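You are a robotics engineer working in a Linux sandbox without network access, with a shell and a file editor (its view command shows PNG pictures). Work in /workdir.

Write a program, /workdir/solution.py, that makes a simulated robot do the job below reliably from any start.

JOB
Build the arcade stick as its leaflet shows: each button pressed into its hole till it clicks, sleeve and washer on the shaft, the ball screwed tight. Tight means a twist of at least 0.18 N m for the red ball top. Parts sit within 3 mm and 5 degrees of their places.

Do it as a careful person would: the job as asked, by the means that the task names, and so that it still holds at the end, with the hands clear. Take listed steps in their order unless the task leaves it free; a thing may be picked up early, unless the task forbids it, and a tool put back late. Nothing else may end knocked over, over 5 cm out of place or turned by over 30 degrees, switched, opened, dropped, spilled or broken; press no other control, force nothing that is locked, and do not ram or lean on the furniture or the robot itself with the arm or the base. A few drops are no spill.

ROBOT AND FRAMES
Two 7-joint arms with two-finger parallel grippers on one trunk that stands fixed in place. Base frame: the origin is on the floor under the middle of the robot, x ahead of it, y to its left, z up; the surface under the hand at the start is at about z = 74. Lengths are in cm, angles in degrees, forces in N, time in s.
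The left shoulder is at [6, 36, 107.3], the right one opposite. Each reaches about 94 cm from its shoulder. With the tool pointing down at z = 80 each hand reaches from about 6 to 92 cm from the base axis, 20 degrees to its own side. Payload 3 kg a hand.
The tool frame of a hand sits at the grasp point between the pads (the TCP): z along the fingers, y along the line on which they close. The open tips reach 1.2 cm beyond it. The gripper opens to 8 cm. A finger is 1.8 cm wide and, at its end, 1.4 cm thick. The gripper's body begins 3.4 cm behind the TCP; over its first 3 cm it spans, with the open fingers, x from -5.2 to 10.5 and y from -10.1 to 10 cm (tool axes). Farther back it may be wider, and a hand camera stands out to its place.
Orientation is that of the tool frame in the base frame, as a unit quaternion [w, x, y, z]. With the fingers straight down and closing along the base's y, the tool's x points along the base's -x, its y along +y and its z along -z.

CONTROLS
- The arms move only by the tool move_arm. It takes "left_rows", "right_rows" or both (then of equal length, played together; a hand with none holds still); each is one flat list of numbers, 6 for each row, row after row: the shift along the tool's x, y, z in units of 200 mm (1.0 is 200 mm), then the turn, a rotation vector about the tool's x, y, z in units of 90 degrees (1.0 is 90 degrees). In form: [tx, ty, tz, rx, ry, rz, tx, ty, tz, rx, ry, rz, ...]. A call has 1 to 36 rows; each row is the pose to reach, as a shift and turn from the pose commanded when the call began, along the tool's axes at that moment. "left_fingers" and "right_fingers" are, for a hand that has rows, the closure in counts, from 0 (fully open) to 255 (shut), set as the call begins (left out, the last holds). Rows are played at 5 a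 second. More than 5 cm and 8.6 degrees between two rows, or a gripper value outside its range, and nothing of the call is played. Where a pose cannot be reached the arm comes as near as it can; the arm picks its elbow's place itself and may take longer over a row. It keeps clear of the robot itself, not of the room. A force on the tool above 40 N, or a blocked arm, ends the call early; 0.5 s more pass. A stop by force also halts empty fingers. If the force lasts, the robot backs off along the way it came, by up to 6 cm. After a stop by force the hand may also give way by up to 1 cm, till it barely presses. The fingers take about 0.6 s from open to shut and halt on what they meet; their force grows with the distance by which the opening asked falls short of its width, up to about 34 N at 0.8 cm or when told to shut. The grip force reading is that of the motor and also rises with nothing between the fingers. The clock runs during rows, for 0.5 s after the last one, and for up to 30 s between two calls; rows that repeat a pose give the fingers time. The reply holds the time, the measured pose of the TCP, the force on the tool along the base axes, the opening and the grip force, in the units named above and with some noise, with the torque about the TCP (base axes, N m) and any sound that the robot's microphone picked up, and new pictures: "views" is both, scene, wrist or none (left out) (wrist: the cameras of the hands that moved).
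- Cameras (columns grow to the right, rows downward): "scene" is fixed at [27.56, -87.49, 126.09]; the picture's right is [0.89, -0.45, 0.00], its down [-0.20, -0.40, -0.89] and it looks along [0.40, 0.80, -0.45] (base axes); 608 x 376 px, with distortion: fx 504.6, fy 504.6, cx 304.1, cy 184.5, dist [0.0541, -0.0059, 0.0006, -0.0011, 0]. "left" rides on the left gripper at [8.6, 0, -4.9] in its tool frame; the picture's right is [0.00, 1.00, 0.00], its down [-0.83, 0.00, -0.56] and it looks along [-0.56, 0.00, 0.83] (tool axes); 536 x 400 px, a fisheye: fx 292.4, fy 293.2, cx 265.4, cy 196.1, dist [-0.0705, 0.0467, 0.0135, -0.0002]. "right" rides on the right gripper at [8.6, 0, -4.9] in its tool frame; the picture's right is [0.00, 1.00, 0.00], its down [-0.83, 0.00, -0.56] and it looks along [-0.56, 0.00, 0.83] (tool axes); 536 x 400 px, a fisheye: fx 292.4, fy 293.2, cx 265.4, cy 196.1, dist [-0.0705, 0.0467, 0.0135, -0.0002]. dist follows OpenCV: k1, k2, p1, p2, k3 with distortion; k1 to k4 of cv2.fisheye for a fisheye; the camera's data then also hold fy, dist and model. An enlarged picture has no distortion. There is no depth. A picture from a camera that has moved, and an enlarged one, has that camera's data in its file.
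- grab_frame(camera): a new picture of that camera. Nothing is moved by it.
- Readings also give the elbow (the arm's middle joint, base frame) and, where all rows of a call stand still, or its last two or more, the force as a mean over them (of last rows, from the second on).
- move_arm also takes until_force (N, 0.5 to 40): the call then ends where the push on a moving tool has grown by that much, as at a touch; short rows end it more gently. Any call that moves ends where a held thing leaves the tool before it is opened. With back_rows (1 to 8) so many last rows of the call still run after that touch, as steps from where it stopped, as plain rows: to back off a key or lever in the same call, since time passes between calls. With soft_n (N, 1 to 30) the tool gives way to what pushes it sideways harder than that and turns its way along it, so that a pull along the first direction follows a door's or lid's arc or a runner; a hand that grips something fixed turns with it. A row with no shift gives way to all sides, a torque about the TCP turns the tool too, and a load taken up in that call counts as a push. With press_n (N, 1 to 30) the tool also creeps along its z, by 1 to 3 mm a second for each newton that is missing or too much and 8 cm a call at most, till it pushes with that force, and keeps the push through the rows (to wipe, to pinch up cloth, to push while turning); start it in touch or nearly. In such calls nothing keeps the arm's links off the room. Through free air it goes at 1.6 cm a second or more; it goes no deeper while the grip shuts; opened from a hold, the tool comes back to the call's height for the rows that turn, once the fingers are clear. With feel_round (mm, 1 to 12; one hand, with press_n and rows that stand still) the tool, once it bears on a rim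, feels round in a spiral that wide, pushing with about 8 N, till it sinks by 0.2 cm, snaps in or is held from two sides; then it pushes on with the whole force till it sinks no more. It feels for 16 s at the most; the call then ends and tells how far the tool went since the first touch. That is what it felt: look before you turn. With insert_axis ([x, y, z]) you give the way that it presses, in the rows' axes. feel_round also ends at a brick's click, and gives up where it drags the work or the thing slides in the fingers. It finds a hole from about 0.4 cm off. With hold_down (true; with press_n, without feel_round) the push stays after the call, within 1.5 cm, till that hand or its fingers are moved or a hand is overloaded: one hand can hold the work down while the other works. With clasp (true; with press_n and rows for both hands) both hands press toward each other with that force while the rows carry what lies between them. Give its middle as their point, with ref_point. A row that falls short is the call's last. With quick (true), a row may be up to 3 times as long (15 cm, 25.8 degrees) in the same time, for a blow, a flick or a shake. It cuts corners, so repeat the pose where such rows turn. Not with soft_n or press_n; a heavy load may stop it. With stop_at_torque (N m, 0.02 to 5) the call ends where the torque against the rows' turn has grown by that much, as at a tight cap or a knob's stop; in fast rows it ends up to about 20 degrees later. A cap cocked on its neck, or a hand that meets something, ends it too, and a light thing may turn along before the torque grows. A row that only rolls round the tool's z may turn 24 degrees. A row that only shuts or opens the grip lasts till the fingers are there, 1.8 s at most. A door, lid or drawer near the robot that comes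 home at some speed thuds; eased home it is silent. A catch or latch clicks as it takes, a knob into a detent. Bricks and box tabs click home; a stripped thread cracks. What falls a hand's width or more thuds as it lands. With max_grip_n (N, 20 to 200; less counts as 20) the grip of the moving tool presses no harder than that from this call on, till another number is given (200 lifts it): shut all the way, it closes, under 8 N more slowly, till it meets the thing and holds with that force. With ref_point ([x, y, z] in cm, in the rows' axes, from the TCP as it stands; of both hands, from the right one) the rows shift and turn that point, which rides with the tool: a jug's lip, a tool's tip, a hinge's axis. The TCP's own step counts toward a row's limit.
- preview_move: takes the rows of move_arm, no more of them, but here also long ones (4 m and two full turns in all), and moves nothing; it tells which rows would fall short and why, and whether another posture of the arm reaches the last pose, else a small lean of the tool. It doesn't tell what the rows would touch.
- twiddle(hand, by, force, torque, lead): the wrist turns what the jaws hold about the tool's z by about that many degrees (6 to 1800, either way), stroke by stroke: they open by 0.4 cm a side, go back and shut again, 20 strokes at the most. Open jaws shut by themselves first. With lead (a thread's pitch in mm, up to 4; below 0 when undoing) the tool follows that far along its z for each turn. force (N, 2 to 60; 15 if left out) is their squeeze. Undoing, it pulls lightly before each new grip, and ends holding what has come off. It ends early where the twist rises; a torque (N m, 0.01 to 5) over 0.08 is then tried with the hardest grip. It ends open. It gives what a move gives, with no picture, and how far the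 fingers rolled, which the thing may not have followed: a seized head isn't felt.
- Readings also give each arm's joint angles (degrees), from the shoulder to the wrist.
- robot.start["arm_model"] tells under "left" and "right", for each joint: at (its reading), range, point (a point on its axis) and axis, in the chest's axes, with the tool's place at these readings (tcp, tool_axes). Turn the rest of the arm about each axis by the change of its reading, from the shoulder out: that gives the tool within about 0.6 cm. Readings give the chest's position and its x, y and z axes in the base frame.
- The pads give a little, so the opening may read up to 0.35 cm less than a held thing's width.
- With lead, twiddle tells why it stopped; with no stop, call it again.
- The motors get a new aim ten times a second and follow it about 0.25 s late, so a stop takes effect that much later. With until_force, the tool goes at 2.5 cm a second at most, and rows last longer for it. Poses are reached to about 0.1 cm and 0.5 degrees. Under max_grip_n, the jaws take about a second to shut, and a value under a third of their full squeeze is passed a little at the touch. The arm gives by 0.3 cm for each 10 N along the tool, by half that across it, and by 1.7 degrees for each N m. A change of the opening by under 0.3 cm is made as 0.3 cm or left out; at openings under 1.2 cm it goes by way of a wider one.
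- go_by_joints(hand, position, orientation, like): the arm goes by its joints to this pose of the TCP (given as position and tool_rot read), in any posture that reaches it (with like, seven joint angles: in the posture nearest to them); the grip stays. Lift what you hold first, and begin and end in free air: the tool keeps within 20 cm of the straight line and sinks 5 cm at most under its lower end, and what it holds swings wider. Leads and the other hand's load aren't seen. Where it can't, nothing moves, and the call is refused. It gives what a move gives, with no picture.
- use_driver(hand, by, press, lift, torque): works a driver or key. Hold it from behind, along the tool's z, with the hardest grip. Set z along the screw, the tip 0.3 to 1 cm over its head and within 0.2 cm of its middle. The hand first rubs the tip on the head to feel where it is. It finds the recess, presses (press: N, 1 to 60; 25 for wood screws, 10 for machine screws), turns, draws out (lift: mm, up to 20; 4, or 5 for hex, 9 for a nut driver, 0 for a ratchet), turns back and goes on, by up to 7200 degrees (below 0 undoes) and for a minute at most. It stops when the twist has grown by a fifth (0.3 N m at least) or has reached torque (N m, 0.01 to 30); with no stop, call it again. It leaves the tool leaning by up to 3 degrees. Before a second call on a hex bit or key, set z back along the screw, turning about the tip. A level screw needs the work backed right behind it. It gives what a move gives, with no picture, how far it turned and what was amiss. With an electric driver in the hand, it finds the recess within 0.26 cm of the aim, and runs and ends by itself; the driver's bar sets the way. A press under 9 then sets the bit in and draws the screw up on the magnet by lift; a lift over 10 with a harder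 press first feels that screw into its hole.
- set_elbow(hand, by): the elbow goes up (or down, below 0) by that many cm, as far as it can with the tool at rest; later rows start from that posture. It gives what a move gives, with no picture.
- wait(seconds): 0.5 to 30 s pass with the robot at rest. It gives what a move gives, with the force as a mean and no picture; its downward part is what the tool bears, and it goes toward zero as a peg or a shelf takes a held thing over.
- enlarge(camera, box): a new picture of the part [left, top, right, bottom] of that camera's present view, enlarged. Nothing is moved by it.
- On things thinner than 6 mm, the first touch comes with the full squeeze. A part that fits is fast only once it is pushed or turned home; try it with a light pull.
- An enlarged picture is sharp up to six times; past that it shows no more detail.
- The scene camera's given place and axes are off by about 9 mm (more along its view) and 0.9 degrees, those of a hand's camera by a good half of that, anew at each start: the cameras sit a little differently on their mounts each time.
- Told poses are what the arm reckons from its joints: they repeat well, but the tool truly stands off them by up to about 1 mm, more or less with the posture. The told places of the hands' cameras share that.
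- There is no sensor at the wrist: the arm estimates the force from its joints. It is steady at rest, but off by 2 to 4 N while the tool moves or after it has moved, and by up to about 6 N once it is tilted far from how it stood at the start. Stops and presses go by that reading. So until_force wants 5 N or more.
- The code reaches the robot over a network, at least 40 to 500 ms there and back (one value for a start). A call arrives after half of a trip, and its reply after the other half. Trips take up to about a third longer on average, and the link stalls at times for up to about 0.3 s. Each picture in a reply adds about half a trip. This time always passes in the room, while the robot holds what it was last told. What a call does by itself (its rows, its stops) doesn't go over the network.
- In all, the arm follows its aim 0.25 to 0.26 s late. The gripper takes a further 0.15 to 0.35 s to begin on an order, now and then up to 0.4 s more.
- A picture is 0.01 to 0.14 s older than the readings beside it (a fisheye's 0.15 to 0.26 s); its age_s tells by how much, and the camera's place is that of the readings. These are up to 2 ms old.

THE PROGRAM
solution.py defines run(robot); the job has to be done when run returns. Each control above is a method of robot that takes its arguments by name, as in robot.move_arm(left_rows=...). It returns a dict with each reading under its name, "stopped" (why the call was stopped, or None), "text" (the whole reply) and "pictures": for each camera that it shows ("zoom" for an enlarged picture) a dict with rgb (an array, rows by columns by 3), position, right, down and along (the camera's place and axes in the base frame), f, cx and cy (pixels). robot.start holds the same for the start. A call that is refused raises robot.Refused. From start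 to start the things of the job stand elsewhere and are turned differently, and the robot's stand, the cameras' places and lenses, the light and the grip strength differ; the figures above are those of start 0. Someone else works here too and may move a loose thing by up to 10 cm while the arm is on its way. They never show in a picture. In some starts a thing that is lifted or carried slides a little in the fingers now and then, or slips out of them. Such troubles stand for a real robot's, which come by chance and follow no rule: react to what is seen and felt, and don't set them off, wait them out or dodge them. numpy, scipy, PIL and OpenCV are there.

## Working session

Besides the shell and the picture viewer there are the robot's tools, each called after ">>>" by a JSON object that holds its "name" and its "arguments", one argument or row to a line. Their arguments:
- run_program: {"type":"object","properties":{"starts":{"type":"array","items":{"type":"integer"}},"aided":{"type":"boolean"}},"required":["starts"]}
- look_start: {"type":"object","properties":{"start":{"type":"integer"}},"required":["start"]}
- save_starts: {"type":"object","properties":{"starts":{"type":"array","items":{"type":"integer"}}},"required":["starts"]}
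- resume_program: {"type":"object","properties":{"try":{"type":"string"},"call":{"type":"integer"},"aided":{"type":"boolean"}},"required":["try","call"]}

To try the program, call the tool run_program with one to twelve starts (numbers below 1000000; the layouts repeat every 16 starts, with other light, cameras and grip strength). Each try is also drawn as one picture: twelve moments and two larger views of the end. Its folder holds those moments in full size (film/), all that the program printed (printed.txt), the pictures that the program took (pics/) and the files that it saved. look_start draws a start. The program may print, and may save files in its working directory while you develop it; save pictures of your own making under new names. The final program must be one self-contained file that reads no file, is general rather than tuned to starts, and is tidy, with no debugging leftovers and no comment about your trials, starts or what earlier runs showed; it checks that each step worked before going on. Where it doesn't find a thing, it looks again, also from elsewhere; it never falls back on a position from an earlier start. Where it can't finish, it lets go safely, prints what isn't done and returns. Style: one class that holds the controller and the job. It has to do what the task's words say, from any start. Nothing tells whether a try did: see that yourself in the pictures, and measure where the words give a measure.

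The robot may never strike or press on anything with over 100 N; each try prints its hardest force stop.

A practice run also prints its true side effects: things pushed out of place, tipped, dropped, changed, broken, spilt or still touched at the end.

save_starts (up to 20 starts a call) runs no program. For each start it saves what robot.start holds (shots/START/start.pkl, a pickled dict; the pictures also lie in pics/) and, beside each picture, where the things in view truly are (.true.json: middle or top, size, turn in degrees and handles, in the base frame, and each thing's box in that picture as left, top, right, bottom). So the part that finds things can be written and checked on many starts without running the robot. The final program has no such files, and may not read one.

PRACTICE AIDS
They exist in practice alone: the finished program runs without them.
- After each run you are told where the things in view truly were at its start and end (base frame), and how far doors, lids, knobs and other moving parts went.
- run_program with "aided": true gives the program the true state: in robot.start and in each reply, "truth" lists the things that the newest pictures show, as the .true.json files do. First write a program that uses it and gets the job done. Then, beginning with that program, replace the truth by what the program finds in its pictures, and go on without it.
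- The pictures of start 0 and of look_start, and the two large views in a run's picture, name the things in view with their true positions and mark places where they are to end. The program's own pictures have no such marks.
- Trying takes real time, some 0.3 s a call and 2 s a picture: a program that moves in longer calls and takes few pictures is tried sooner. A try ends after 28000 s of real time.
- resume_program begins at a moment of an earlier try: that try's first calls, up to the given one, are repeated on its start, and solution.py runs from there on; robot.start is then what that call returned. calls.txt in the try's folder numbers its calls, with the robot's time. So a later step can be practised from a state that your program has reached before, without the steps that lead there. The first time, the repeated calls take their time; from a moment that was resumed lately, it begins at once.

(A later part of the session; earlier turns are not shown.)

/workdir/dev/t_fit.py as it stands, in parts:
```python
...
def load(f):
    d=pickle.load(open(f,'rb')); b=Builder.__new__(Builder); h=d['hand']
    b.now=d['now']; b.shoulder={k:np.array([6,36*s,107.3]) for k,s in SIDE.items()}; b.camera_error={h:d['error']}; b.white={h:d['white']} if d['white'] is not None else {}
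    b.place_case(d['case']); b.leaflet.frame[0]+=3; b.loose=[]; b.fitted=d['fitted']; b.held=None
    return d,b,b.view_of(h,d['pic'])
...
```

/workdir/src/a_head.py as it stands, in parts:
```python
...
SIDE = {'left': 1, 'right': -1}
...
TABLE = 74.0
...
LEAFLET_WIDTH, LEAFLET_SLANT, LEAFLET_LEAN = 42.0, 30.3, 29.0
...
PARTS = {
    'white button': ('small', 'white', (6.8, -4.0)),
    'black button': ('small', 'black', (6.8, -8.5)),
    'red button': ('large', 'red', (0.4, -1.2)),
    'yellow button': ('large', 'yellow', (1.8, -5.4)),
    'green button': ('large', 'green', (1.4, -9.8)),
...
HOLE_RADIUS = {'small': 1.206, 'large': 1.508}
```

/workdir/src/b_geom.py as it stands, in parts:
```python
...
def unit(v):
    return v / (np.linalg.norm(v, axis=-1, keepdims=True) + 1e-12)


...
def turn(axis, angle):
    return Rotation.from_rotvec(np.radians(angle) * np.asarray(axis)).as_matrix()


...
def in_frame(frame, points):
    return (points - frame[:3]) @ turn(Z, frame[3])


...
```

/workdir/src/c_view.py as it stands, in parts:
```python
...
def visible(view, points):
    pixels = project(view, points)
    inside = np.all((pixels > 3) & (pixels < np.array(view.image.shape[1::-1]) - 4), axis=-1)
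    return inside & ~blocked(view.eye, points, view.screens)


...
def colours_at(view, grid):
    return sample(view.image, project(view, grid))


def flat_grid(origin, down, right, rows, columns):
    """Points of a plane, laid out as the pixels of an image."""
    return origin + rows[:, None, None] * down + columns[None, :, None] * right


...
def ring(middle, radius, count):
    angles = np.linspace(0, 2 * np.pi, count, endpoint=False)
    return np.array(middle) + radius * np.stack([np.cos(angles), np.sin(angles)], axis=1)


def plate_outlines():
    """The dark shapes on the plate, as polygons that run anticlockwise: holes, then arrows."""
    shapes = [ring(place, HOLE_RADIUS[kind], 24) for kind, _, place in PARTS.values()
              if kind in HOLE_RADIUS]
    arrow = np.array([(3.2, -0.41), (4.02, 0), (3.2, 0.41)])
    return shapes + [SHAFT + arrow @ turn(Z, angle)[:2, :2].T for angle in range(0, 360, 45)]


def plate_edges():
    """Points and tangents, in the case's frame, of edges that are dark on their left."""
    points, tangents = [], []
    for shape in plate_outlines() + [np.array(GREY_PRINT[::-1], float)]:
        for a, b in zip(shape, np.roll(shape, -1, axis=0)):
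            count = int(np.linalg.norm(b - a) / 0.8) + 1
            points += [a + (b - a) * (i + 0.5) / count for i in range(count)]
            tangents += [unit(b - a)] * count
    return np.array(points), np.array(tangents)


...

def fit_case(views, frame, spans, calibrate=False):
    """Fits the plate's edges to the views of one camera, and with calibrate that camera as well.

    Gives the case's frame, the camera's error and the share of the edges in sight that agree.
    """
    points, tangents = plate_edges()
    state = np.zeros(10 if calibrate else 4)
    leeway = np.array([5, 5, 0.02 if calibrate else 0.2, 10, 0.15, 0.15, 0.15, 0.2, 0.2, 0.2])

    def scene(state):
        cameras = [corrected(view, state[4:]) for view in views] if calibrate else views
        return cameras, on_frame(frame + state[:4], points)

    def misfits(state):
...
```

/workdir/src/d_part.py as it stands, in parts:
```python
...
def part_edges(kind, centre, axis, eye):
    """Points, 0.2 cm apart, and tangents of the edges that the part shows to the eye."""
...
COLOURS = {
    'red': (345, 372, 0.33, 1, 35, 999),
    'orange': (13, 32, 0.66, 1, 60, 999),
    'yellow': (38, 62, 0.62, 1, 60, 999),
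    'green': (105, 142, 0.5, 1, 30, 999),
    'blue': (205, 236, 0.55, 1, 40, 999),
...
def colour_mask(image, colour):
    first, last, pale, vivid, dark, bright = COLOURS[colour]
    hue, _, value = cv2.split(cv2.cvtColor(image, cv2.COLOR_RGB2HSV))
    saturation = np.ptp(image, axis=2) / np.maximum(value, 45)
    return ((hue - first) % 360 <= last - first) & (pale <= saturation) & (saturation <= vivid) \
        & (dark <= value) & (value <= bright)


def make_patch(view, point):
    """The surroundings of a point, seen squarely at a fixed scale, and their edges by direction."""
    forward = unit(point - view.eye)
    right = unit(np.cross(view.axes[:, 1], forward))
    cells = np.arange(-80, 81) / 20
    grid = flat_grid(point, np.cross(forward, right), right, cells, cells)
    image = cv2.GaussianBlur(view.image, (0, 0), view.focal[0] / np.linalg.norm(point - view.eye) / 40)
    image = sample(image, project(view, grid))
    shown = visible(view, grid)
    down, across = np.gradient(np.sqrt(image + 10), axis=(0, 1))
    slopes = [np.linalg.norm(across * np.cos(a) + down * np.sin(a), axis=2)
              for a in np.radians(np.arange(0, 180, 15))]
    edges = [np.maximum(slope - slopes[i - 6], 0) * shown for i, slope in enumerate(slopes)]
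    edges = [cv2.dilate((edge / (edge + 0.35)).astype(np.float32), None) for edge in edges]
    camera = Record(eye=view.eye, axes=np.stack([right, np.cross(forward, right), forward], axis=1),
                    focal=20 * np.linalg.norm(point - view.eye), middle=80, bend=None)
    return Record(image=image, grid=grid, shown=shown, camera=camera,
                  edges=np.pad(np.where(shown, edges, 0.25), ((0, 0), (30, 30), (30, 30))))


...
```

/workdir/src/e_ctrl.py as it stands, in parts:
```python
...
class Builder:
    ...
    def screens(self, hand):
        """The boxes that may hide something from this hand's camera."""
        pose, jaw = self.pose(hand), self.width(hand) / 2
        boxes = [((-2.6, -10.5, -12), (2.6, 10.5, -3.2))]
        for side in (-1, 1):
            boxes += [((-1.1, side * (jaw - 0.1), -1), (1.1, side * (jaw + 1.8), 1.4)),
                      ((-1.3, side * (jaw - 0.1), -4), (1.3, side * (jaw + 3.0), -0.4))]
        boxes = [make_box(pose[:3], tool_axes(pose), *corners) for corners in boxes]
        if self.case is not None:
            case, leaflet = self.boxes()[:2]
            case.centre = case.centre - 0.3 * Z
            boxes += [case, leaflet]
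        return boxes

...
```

View /workdir/pics/m0.png

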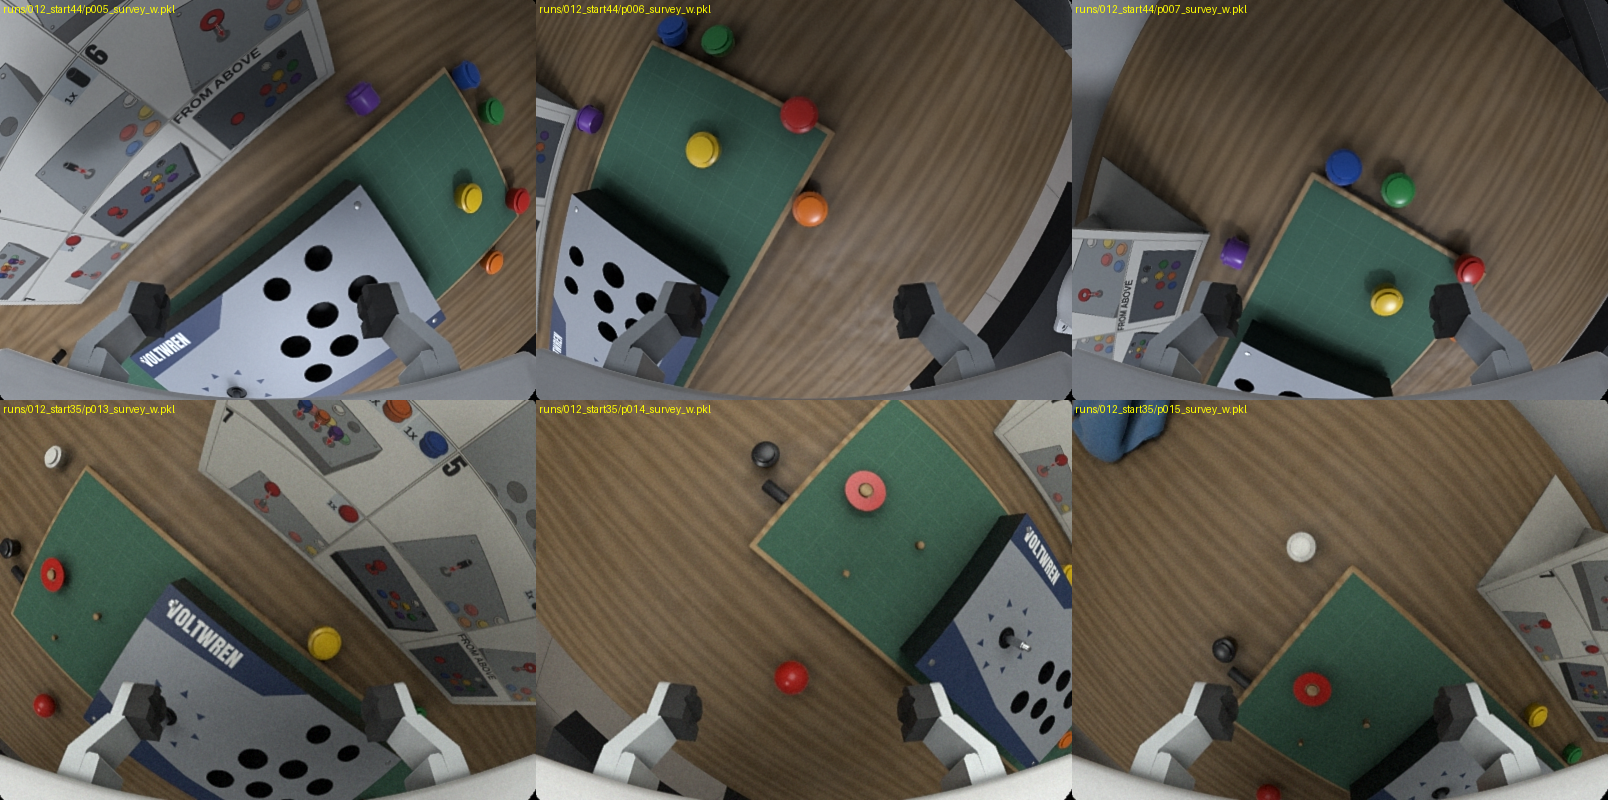

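```bash
cd /workdir && cat > dev/t_cal.py <<'E'
exec(open('dev/t_fit.py').read().split("if __name__")[0])
for run in sorted(glob.glob('runs/01[12]_*')):
    for h in SIDE:
        L=[load(f) for f in sorted(glob.glob(run+'/p*cal%s_w.pkl'%h))]
        V=[v for d,b,v in L]; d=L[0][0]; T=[t for t in d['truth'] if t['name']=='arcade stick case'][0]['centre']
        out=[]
        for sel in ([0,1,2,3,4],[0,1,2],[0,1,2,3]):
            fr,e,ag=fit_case([V[i] for i in sel],d['case'],(1.5,.8,.4,.2,.12),True); out.append((fr,e,ag))
        print(run[9:],h,'agree %.2f'%out[0][2],out[0][0][:2]-T[:2],out[0][1],'| 3:',out[1][1]-out[0][1],out[1][0][:2]-out[0][0][:2],'| 4:',np.abs(out[2][1]-out[0][1]).max().round(2))
E
python3 dev/t_cal.py; python3 - <<'E'
import pickle
L=pickle.load(open('/workdir/dev/layouts.pkl','rb'))
print({s:(T['arcade stick case']['centre'][:2]) for s,T in L.items()})
print(L[0]['arcade stick leaflet']); print(L[12]['blue arcade button'])
E
```

```text
start8 left agree 0.96 [-0.04 -0.06] [-0.23  0.34  0.98  0.03  0.08 -0.  ] | 3: [ 0.07  0.07 -0.14 -0.    0.04 -0.13] [-0.08  0.07] | 4: 0.12
start8 right agree 0.96 [ 0.   -0.05] [-0.01 -0.09  0.2   0.03  0.3  -0.58] | 3: [-0.   -0.    0.02 -0.01 -0.01 -0.  ] [-0.01  0.  ] | 4: 0.05
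start18 left agree 0.97 [-0.03 -0.05] [ 0.17 -0.17  0.32 -0.42  0.44 -0.01] | 3: [ 0.03 -0.01  0.02 -0.01 -0.09  0.12] [ 0.02 -0.01] | 4: 0.08
start18 right agree 0.97 [-0.08 -0.03] [-0.19  0.03 -0.3   0.12  0.75  0.13] | 3: [ 0.04 -0.   -0.   -0.01 -0.1   0.06] [0.01 0.  ] | 4: 0.05
start35 left agree 0.97 [0.05 0.05] [ 0.08 -0.17 -0.67 -0.07  0.11 -0.11] | 3: [-0.02  0.02 -0.03  0.05  0.05 -0.09] [-0.01  0.  ] | 4: 0.03
start35 right agree 0.97 [0.   0.03] [ 0.37  0.02 -1.13  0.11 -0.19  0.02] | 3: [ 0.02 -0.02  0.02 -0.02 -0.02 -0.02] [0.01 0.01] | 4: 0.02
start44 left agree 0.93 [0.01 0.16] [-0.09  0.24 -0.58 -0.14 -0.1   0.13] | 3: [-0.02  0.01 -0.01  0.03  0.04 -0.04] [-0.01 -0.  ] | 4: 0.06
start44 right agree 0.95 [0.02 0.09] [ 0.21 -0.36 -1.18 -0.32 -0.48 -0.06] | 3: [-0.03  0.01 -0.01  0.02  0.08 -0.01] [-0.01 -0.  ] | 4: 0.06
start57 left agree 0.94 [-0.04  0.06] [ 0.29  0.34 -0.58 -0.05 -0.1  -0.13] | 3: [ 0.01  0.    0.    0.01 -0.02  0.05] [ 0. -0.] | 4: 0.03
start57 right agree 0.95 [0.05 0.04] [-0.44  0.14  0.42  0.16 -0.3   0.23] | 3: [ 0.02 -0.   -0.   -0.   -0.03  0.04] [ 0. -0.] | 4: 0.02
start61 left agree 0.97 [-0.09 -0.02] [ 0.14  0.56  0.54 -0.1   0.2   0.29] | 3: [ 0.01  0.    0.01  0.   -0.02  0.01] [0. 0.] | 4: 0.02
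start61 right agree 0.95 [0.06 0.07] [-0.06  0.06 -0.53  0.52  0.59 -1.  ] | 3: [ 0.04 -0.03  0.01 -0.03 -0.09  0.01] [0.   0.02] | 4: 0.05
start74 left agree 0.94 [0.08 0.08] [ 0.02  0.04 -1.51 -0.53  0.33 -0.01] | 3: [ 0.03  0.02 -0.    0.03 -0.07  0.07] [0.01 0.  ] | 4: 0.04
start74 right agree 0.94 [ 0.04 -0.04] [0.1  0.12 0.73 0.29 0.14 0.03] | 3: [ 0.    0.   -0.01  0.02  0.   -0.02] [ 0. -0.] | 4: 0.04
{0: [72.0, -9.0], 1: [62.0, -4.0], 2: [67.0, -9.0], 3: [72.0, 6.0], 4: [62.0, -4.0], 5: [72.0, -4.0], 6: [67.0, 6.0], 7: [62.0, 6.0], 8: [77.0, 6.0], 9: [67.0, -4.0], 10: [67.0, -9.0], 11: [72.0, 6.0], 12: [67.0, 1.0], 13: [72.0, 11.0], 14: [72.0, 1.0], 15: [72.0, 6.0]}Traceback (most recent call last):
  File "<stdin>", line 4, in <module>
KeyError: 'arcade stick leaflet'
```

```bash
cd /workdir && python3 - <<'E'
import re
p='src/c_view.py'; s=open(p).read()
s=s.replace('''def plate_outlines():
    """The dark shapes on the plate, as polygons that run anticlockwise: holes, then arrows."""
    shapes = [ring(place, HOLE_RADIUS[kind], 24) for kind, _, place in PARTS.values()
              if kind in HOLE_RADIUS]
''','''def plate_outlines(filled=()):
    """The dark shapes on the plate, as polygons that run anticlockwise: open holes and arrows."""
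    shapes = [ring(place, HOLE_RADIUS[kind], 24) for name, (kind, _, place) in PARTS.items()
              if kind in HOLE_RADIUS and name not in filled]
''')
s=s.replace('''def plate_edges():''','''def plate_edges(filled):''').replace('for shape in plate_outlines() + [np.array(GREY','for shape in plate_outlines(filled) + [np.array(GREY')
s=s.replace('def fit_case(views, frame, spans, calibrate=False):','def fit_case(views, frame, spans, filled=(), calibrate=False):').replace('points, tangents = plate_edges()','points, tangents = plate_edges(filled)')
s+='''def find_leaflet(views, board):
    """The frame of the middle of the leaflet's lower edge, where paper meets wood, and its contrast."""
    rows, columns = np.arange(12.5, 27, 0.25), np.arange(-36, 36.1, 0.5)
    window = np.pad(np.ones(int(2 * LEAFLET_WIDTH) + 1), 8, constant_values=-1.0)[None]
    best = -np.inf, None
    for yaw in board[3] + np.arange(-12, 12.5, 1.0):
        axes = turn(Z, yaw)
        grid = flat_grid(np.append(board[:2], TABLE), axes[:, 0], axes[:, 1], rows, columns)
        steps, counts = 0, 1e-6
        for view in views:
            image, shown = colours_at(view, grid), visible(view, grid)
            saturation = np.ptp(image, axis=2) / np.maximum(image.max(axis=2), 45)
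            shown = shown[:-2] & shown[2:]
            steps, counts = steps + (saturation[:-2] - saturation[2:] - 0.05) * shown, counts + shown
        scores = cv2.filter2D(np.clip(steps / counts, -0.1, 0.15), -1, window / window.size,
                              borderType=cv2.BORDER_CONSTANT)
        row, column = np.unravel_index(scores.argmax(), scores.shape)
        if scores.max() > best[0]:
            best = scores.max(), np.append(grid[row + 1, column], yaw)
    return best


'''
open(p,'w').write(s)
p='src/d_part.py'; s=open(p).read()
s=s.replace('''def make_patch(view, point):''','''def disc_sum(image, radius):
    """For a map with four cells to the cm, the sums over discs of this radius."""
    cells = np.arange(-16, 17) / 4
    return cv2.filter2D(image.astype(np.float32), -1, 1.0 * (np.hypot(cells, cells[:, None]) <= radius),
                        borderType=cv2.BORDER_CONSTANT)


def colour_spots(grid, image, shown, colour):
    """The points of a map, the likeliest first, that are the middle of a part-sized patch of colour."""
    mask = colour_mask(image, colour) & shown
    core = 0.55 if colour == 'black' else 0.8
    around = [disc_sum(layer, 3.9) - disc_sum(layer, 2.9) for layer in (mask, shown)]
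    scores = disc_sum(mask, core) / (16 * np.pi * core ** 2) - around[0] / np.maximum(around[1], 60)
    spots = []
    while scores.max() > 0.5 and len(spots) < 5:
        spot = peak = grid[np.unravel_index(scores.argmax(), scores.shape)]
        for _ in range(3):
            spot = grid[mask & (np.linalg.norm(grid - spot, axis=2) < 2.3)].mean(axis=0)
        scores[np.linalg.norm(grid - (spot + peak) / 2, axis=2) < 2.8] = 0
        spots.append(spot)
    return spots


def colour_share(view, part, colour):
    """How much of what lies just inside a part's edges has the colour, and how much is in sight."""
    points = part_edges(part.kind, part.centre, part.axis, view.eye)[0]
    points = part.centre + 0.75 * (points - part.centre)
    shown = visible(view, points)
    mask = colour_mask(colours_at(view, points[None]), colour)[0]
    return (mask & shown).sum() / max(shown.sum(), 1), shown.mean()


def make_patch(view, point):''')
open(p,'w').write(s)
E
cat > dev/t_wide.py <<'E'
exec(open('dev/t_fit.py').read().split("if __name__")[0])
ims=[]
for run in sorted(glob.glob('runs/01[12]_*')):
    L=[load(f) for f in sorted(glob.glob(run+'/p*survey_w.pkl'))]
    for d,b,v in L: v.screens=v.screens[:-1]
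    b=L[0][1]; t0=time.time(); sc,fr=find_leaflet([L[0][2],L[3][2]],b.board); print(run,'leaflet %.3f'%sc,in_frame(b.board,fr[:3]),fr[3].round(1),round(time.time()-t0,2), [ (k,v) for t in L[0][0]['truth'] if 'leaf' in t['name'] for k,v in t.items() if k in('centre','yaw')])
    for d,b,v in L:
        b.leaflet=Record(frame=fr,width=44); v.screens=b.screens(d['hand'])
        grid=flat_grid(np.append(b.board[:2],76),X,Y,np.arange(-27,26,.25),np.arange(-56,56,.25))
        image=colours_at(v,grid); shown=visible(v,grid)
        T={t['name']:np.array(t['centre']) for t in d['truth'] if 'stick' not in t['name']}
        out=[]
        for col in COLOURS:
            sp=colour_spots(grid,image,shown,col)
            mine={n:c for n,c in T.items() if n.startswith(col) or (col=='black' and 'sleeve' in n)}
            hit=set()
            for i,s in enumerate(sp):
                e={n:np.linalg.norm(np.cross(c-v.eye,unit(s-v.eye))) for n,c in mine.items()}
                n=min(e,key=e.get) if e else None
                if n and e[n]<1.2: hit.add(n); 
                else: out.append('FP %s#%d %s'%(col,i,in_frame(b.board,s)[:2].round()))
            for n,c in mine.items():
                if n not in hit and visible(v,c+np.array([[1,0,0],[-1,0,0],[0,1,0],[0,-1,0]])).all(): out.append('MISS '+n)
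        if out: print('   ',out)
E
python3 dev/t_wide.py
```

```text
runs/011_start8 leaflet 0.125 [17.03  0.11 -1.2 ] -3.0 0.55 [('centre', [103.7, 5.5, 87.3]), ('yaw', -93.0)]
    ['FP white#0 [ 16. -19.]', 'FP white#1 [18. 18.]', 'FP white#2 [18. 11.]', 'FP white#3 [18.  4.]', 'FP white#4 [17.  1.]', 'FP black#1 [ 17. -10.]', 'FP black#2 [ 17. -16.]', 'FP black#3 [ 0. 26.]', 'FP black#4 [18. -3.]']
    ['FP white#0 [17. -7.]', 'FP white#1 [17. -3.]', 'FP white#2 [ 16. -11.]', 'FP black#1 [ 17. -10.]', 'FP black#2 [  5. -15.]', 'FP black#3 [  2. -15.]', 'FP black#4 [ -5. -15.]']
    ['FP white#0 [ 16. -20.]', 'FP white#1 [17. -6.]', 'FP white#2 [17. -1.]', 'FP white#3 [ 16. -15.]', 'FP white#4 [17. -9.]', 'FP black#0 [  7. -15.]', 'FP black#1 [ -5. -15.]']
    ['FP white#0 [19. 17.]', 'FP white#1 [18. 12.]', 'FP white#2 [18.  5.]', 'FP white#3 [19. 18.]', 'FP white#4 [ 17. -19.]', 'FP black#1 [18. -3.]']
    ['FP white#1 [17.  3.]', 'FP white#2 [17.  6.]', 'FP white#3 [17.  9.]']
    ['FP white#1 [18.  4.]', 'FP white#2 [18.  2.]', 'FP white#3 [19. 18.]', 'FP black#1 [-13.  29.]', 'FP black#3 [ 8. 15.]', 'FP black#4 [19. 21.]']
runs/012_start18 leaflet 0.130 [16.2   1.59 -1.2 ] -5.1 0.6 [('centre', [92.8, -8.2, 87.3]), ('yaw', -95.0)]
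    ['FP white#0 [16. -4.]', 'FP white#1 [17.  3.]', 'FP white#2 [ 15. -18.]', 'FP black#0 [ 16. -15.]', 'FP black#1 [16. -8.]', 'FP black#2 [ 16. -12.]', 'FP black#3 [17. -1.]', 'FP black#4 [-14. -13.]']
    ['FP white#0 [ 14. -18.]', 'FP white#1 [ 14. -11.]', 'FP white#2 [ 14. -15.]', 'FP white#3 [15. -5.]', 'FP white#4 [16.  0.]', 'FP black#0 [ -6. -15.]', 'FP black#1 [  5. -16.]', 'FP black#2 [ 15. -15.]', 'FP black#3 [17. -2.]', 'FP black#4 [16. -9.]']
    ['FP white#0 [ 15. -18.]', 'FP black#0 [  6. -16.]', 'FP black#1 [ 15. -20.]', 'FP black#2 [ 16. -14.]', 'FP black#3 [  3. -16.]', 'FP black#4 [ 16. -10.]']
    ['FP white#1 [18. 20.]', 'FP black#1 [16. -8.]', 'FP black#2 [ 15. -15.]', 'FP black#3 [ 16. -12.]', 'FP black#4 [17. -1.]']
    ['FP white#1 [18. 21.]', 'FP black#2 [17. 13.]', 'FP black#3 [18. 17.]', 'FP black#4 [ -3. -24.]']
    ['FP white#0 [17.  6.]', 'FP white#1 [17.  4.]', 'FP black#2 [18. 17.]', 'FP black#3 [ 15. -15.]', 'FP black#4 [16. -9.]']
runs/012_start35 leaflet 0.128 [18.25  0.   -1.2 ] 0.0 0.6 [('centre', [99.8, 6.2, 87.3]), ('yaw', -90.0)]
    ['FP white#0 [ 19. -19.]', 'FP white#1 [19. -6.]', 'FP white#2 [19.  4.]', 'FP white#3 [19. 18.]', 'FP white#4 [19. 12.]', 'FP black#1 [ 0. 26.]', 'FP black#2 [ 19. -10.]', 'FP black#3 [ 19. -17.]', 'FP black#4 [ 19. -15.]']
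    ['FP black#0 [ -6. -16.]', 'FP black#1 [  5. -16.]', 'FP black#2 [ -4. -16.]', 'FP black#3 [  3. -16.]', 'FP black#4 [ -1. -16.]']
    ['FP white#0 [ 19. -19.]', 'FP white#1 [19. -6.]', 'FP white#2 [19.  1.]', 'FP white#3 [18. -2.]', 'FP white#4 [ 18. -15.]', 'FP black#0 [  6. -16.]', 'FP black#1 [  3. -16.]', 'FP black#2 [ 19. -16.]', 'FP black#3 [ 19. -11.]', 'FP black#4 [ 19. -14.]']
    ['FP white#1 [19. 19.]', 'FP white#2 [19.  5.]', 'FP black#2 [19. -3.]', 'FP black#3 [ 19. -10.]', 'FP black#4 [ 19. -16.]']
    ['FP white#0 [18. 19.]', 'FP white#1 [17.  7.]', 'FP white#2 [17. 12.]', 'FP white#3 [18. 17.]']
    ['FP white#1 [19.  5.]', 'FP white#2 [19. -6.]', 'FP white#3 [19.  3.]', 'FP white#4 [19. 18.]', 'FP black#1 [19. -3.]', 'FP black#2 [19. 16.]', 'FP black#3 [19. 12.]', 'FP black#4 [ 19. -11.]']
runs/012_start44 leaflet 0.118 [17.75 -0.   -1.2 ] 0.1 0.55 [('centre', [94.6, 0.9, 87.3]), ('yaw', -89.0)]
    ['FP white#0 [18. -6.]', 'FP white#1 [18.  4.]', 'FP white#2 [18. -0.]', 'FP white#3 [18. 11.]', 'FP white#4 [18. 16.]', 'FP black#0 [ 18. -16.]']
    ['FP white#0 [ 18. -19.]', 'FP white#1 [18. -6.]', 'FP white#2 [ 17. -13.]', 'FP white#3 [ 17. -16.]', 'FP white#4 [17. -9.]', 'FP black#0 [  6. -15.]', 'FP black#1 [  7. -34.]', 'FP black#2 [ -6. -16.]', 'FP black#3 [ -3. -16.]', 'FP black#4 [  3. -33.]']
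    ['FP white#0 [ 18. -20.]', 'FP black#0 [ -6. -16.]', 'FP black#1 [  6. -16.]', 'FP black#2 [  3. -16.]', 'FP black#3 [ -2. -16.]']
    ['FP white#1 [18. 17.]', 'FP white#2 [18.  4.]', 'FP white#3 [18. 16.]', 'FP white#4 [18.  2.]', 'FP black#2 [19. -3.]']
    ['FP white#1 [18. 19.]', 'FP white#2 [17. 11.]', 'FP white#3 [18. 17.]', 'FP white#4 [17.  7.]', 'FP black#2 [-3. 15.]']
    ['FP white#1 [18. 19.]', 'FP black#0 [-5. 15.]', 'MISS shaft sleeve']
runs/012_start57 leaflet 0.130 [17.02 -3.32 -1.2 ] 3.8 0.57 [('centre', [93.6, -6.5, 87.3]), ('yaw', -86.0)]
    ['FP white#0 [17.  1.]', 'FP white#1 [17. -2.]', 'FP white#2 [18. -9.]', 'FP white#3 [ 19. -23.]', 'FP black#0 [  7. -16.]', 'FP black#1 [ 19. -13.]', 'FP black#2 [ 19. -20.]', 'FP black#3 [ 19. -17.]', 'FP black#4 [18. -6.]']
    ['FP purple#0 [  7. -37.]', 'FP white#0 [ 18. -23.]', 'FP white#1 [ 17. -10.]', 'FP white#2 [ 17. -17.]', 'FP white#3 [ 17. -13.]', 'FP white#4 [ 18. -20.]', 'FP black#0 [ -7. -16.]', 'FP black#1 [  7. -16.]', 'FP black#2 [ 18. -14.]', 'FP black#3 [ 19. -20.]', 'FP black#4 [  0. -16.]']
    ['FP white#0 [ 19. -23.]', 'FP white#1 [ 18. -19.]', 'FP black#0 [ -6. -16.]', 'FP black#1 [  7. -16.]', 'FP black#2 [ 19. -20.]', 'FP black#3 [ -3. -16.]', 'FP black#4 [  2. -16.]']
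    ['FP white#1 [17. 16.]', 'FP black#2 [17.  9.]', 'FP black#3 [ 19. -21.]', 'FP black#4 [17. -2.]']
    ['FP white#1 [16. 16.]', 'FP white#2 [17.  2.]', 'FP black#2 [-10.  12.]', 'FP black#3 [ 4. 19.]', 'FP black#4 [16.  8.]']
    ['FP black#2 [ 5. 20.]', 'FP black#3 [-2. 15.]', 'FP black#4 [-4. 15.]']
runs/012_start61 leaflet 0.112 [16.18 -2.55 -1.2 ] 7.2 0.56 [('centre', [97.6, 9.7, 87.3]), ('yaw', -84.0)]
    ['FP white#0 [16.  0.]', 'FP white#1 [14. 15.]', 'FP white#2 [ 19. -22.]', 'FP white#3 [16.  3.]', 'FP white#4 [15.  9.]', 'FP black#0 [  6. -18.]', 'FP black#1 [17. -5.]', 'FP black#2 [ 19. -18.]', 'FP black#3 [ 18. -12.]', 'FP black#4 [ 0. 26.]']
    ['FP white#0 [17. -9.]', 'FP white#1 [16. -2.]', 'FP white#2 [ 16. -11.]', 'FP white#3 [16. -4.]', 'FP black#0 [ 18. -11.]', 'FP black#1 [ -6. -16.]', 'FP black#2 [  6. -16.]', 'FP black#3 [17. -5.]', 'FP black#4 [  1. -16.]']
    ['FP white#0 [ 19. -22.]', 'FP white#1 [17. -9.]', 'FP white#2 [16.  0.]', 'FP white#3 [16. -2.]', 'FP white#4 [ 18. -18.]', 'FP black#0 [ 19. -18.]', 'FP black#1 [ -6. -16.]', 'FP black#2 [  8. -16.]', 'FP black#3 [17. -5.]', 'FP black#4 [ 18. -12.]']
    ['FP white#0 [16.  2.]', 'FP white#1 [15.  9.]', 'FP white#2 [15. 15.]', 'FP white#3 [15. 13.]', 'FP white#4 [16.  1.]', 'FP black#2 [17. -5.]', 'FP black#3 [ 19. -15.]']
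    ['FP white#1 [14. 17.]', 'FP white#2 [14. 15.]', 'FP white#3 [15.  9.]', 'FP white#4 [14. 12.]', 'FP black#1 [13.  7.]']
    ['FP white#1 [18. -9.]', 'FP white#2 [16.  0.]', 'FP black#2 [15. 14.]', 'FP black#3 [ 18. -13.]', 'FP black#4 [18. -5.]']
runs/012_start74 leaflet 0.132 [18.45  1.47 -1.2 ] 3.0 0.43 [('centre', [95.2, -7.0, 87.3]), ('yaw', -87.0)]
    ['FP white#0 [19. -4.]', 'FP white#1 [19.  2.]', 'FP white#2 [19.  4.]', 'FP black#0 [ 20. -13.]', 'FP black#1 [20. -9.]', 'FP black#2 [ 20. -15.]']
    ['FP white#0 [ 19. -18.]', 'FP white#1 [ 18. -13.]', 'FP white#2 [ 18. -10.]', 'FP white#3 [18. -5.]', 'FP white#4 [ 19. -16.]', 'FP black#0 [ -5. -15.]', 'FP black#1 [  6. -16.]', 'FP black#2 [ -7. -15.]', 'FP black#3 [  3. -16.]', 'FP black#4 [20. -9.]']
    ['FP white#0 [19. -4.]', 'FP black#0 [  6. -16.]', 'FP black#1 [  4. -16.]', 'FP black#2 [ -1. -16.]', 'FP black#3 [ -5. -16.]']
    ['FP orange#0 [  6. -33.]', 'FP white#1 [18. 20.]', 'FP white#2 [19.  6.]', 'FP white#3 [18. 18.]', 'FP white#4 [ 20. -17.]', 'FP black#2 [20. -9.]']
    ['FP white#1 [18.  6.]', 'FP white#2 [17. 21.]', 'FP white#3 [18. 13.]', 'FP white#4 [18. 18.]']
    ['FP white#1 [19.  6.]', 'FP white#2 [19. -4.]', 'FP white#3 [19.  1.]', 'FP black#2 [18. 17.]', 'FP black#3 [18. 23.]', 'FP black#4 [-3. 15.]']
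```

```bash
cd /workdir && sed -i 's/np.append(b.board\[:2\],76)/np.append(b.board[:2],74.5)/; s/b.leaflet=Record(frame=fr,width=44); v.screens/b.leaflet=Record(frame=fr-(.5,0,0,0),width=44); v.screens/; s/^    b=L\[0\]\[1\]; t0=time.time(); sc,fr=find_leaflet(\[L\[0\]\[2\],L\[3\]\[2\]\],b.board); print.*/    b=L[0][1]; sc,fr=find_leaflet([L[0][2],L[3][2]],b.board); print(run)/' dev/t_wide.py && sed -i 's/            case.centre = case.centre - 0.3 \* Z/            case.centre, case.half = case.centre - 0.7 * Z, case.half + 0.4/' src/e_ctrl.py && python3 dev/t_wide.py | sed "s/'//g; s/FP //g" | cut -c1-150
```

```text
runs/011_start8
    [black#1 [ 0. 28.]]
    [black#1 [-14.  29.]]
runs/012_start18
    [black#0 [15. -4.]]
    [black#1 [  5. -33.]]
runs/012_start35
    [black#1 [-1. 28.], black#2 [11.  0.]]
    [black#0 [ -3. -16.], black#1 [  2. -16.]]
    [black#0 [11.  1.]]
    [black#2 [-1. 27.]]
runs/012_start44
    [black#0 [  8. -34.], black#1 [  4. -33.]]
runs/012_start57
    [black#0 [-11. -17.]]
    [purple#0 [  8. -38.], black#0 [  7. -16.]]
    [black#0 [  7. -16.]]
    [black#2 [ 4. 19.], black#3 [-0. 27.], black#4 [-11.  28.]]
    [black#2 [ 4. 19.], black#3 [-10.  11.]]
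    [black#2 [ 4. 19.]]
runs/012_start61
    [black#0 [  6. -19.], black#1 [-0. 28.], black#2 [ 1. 33.]]
    [black#0 [  7. -16.]]
    [black#0 [-11. -19.]]
runs/012_start74
    [red#0 [  9. -35.]]
    [orange#0 [  6. -36.]]
```

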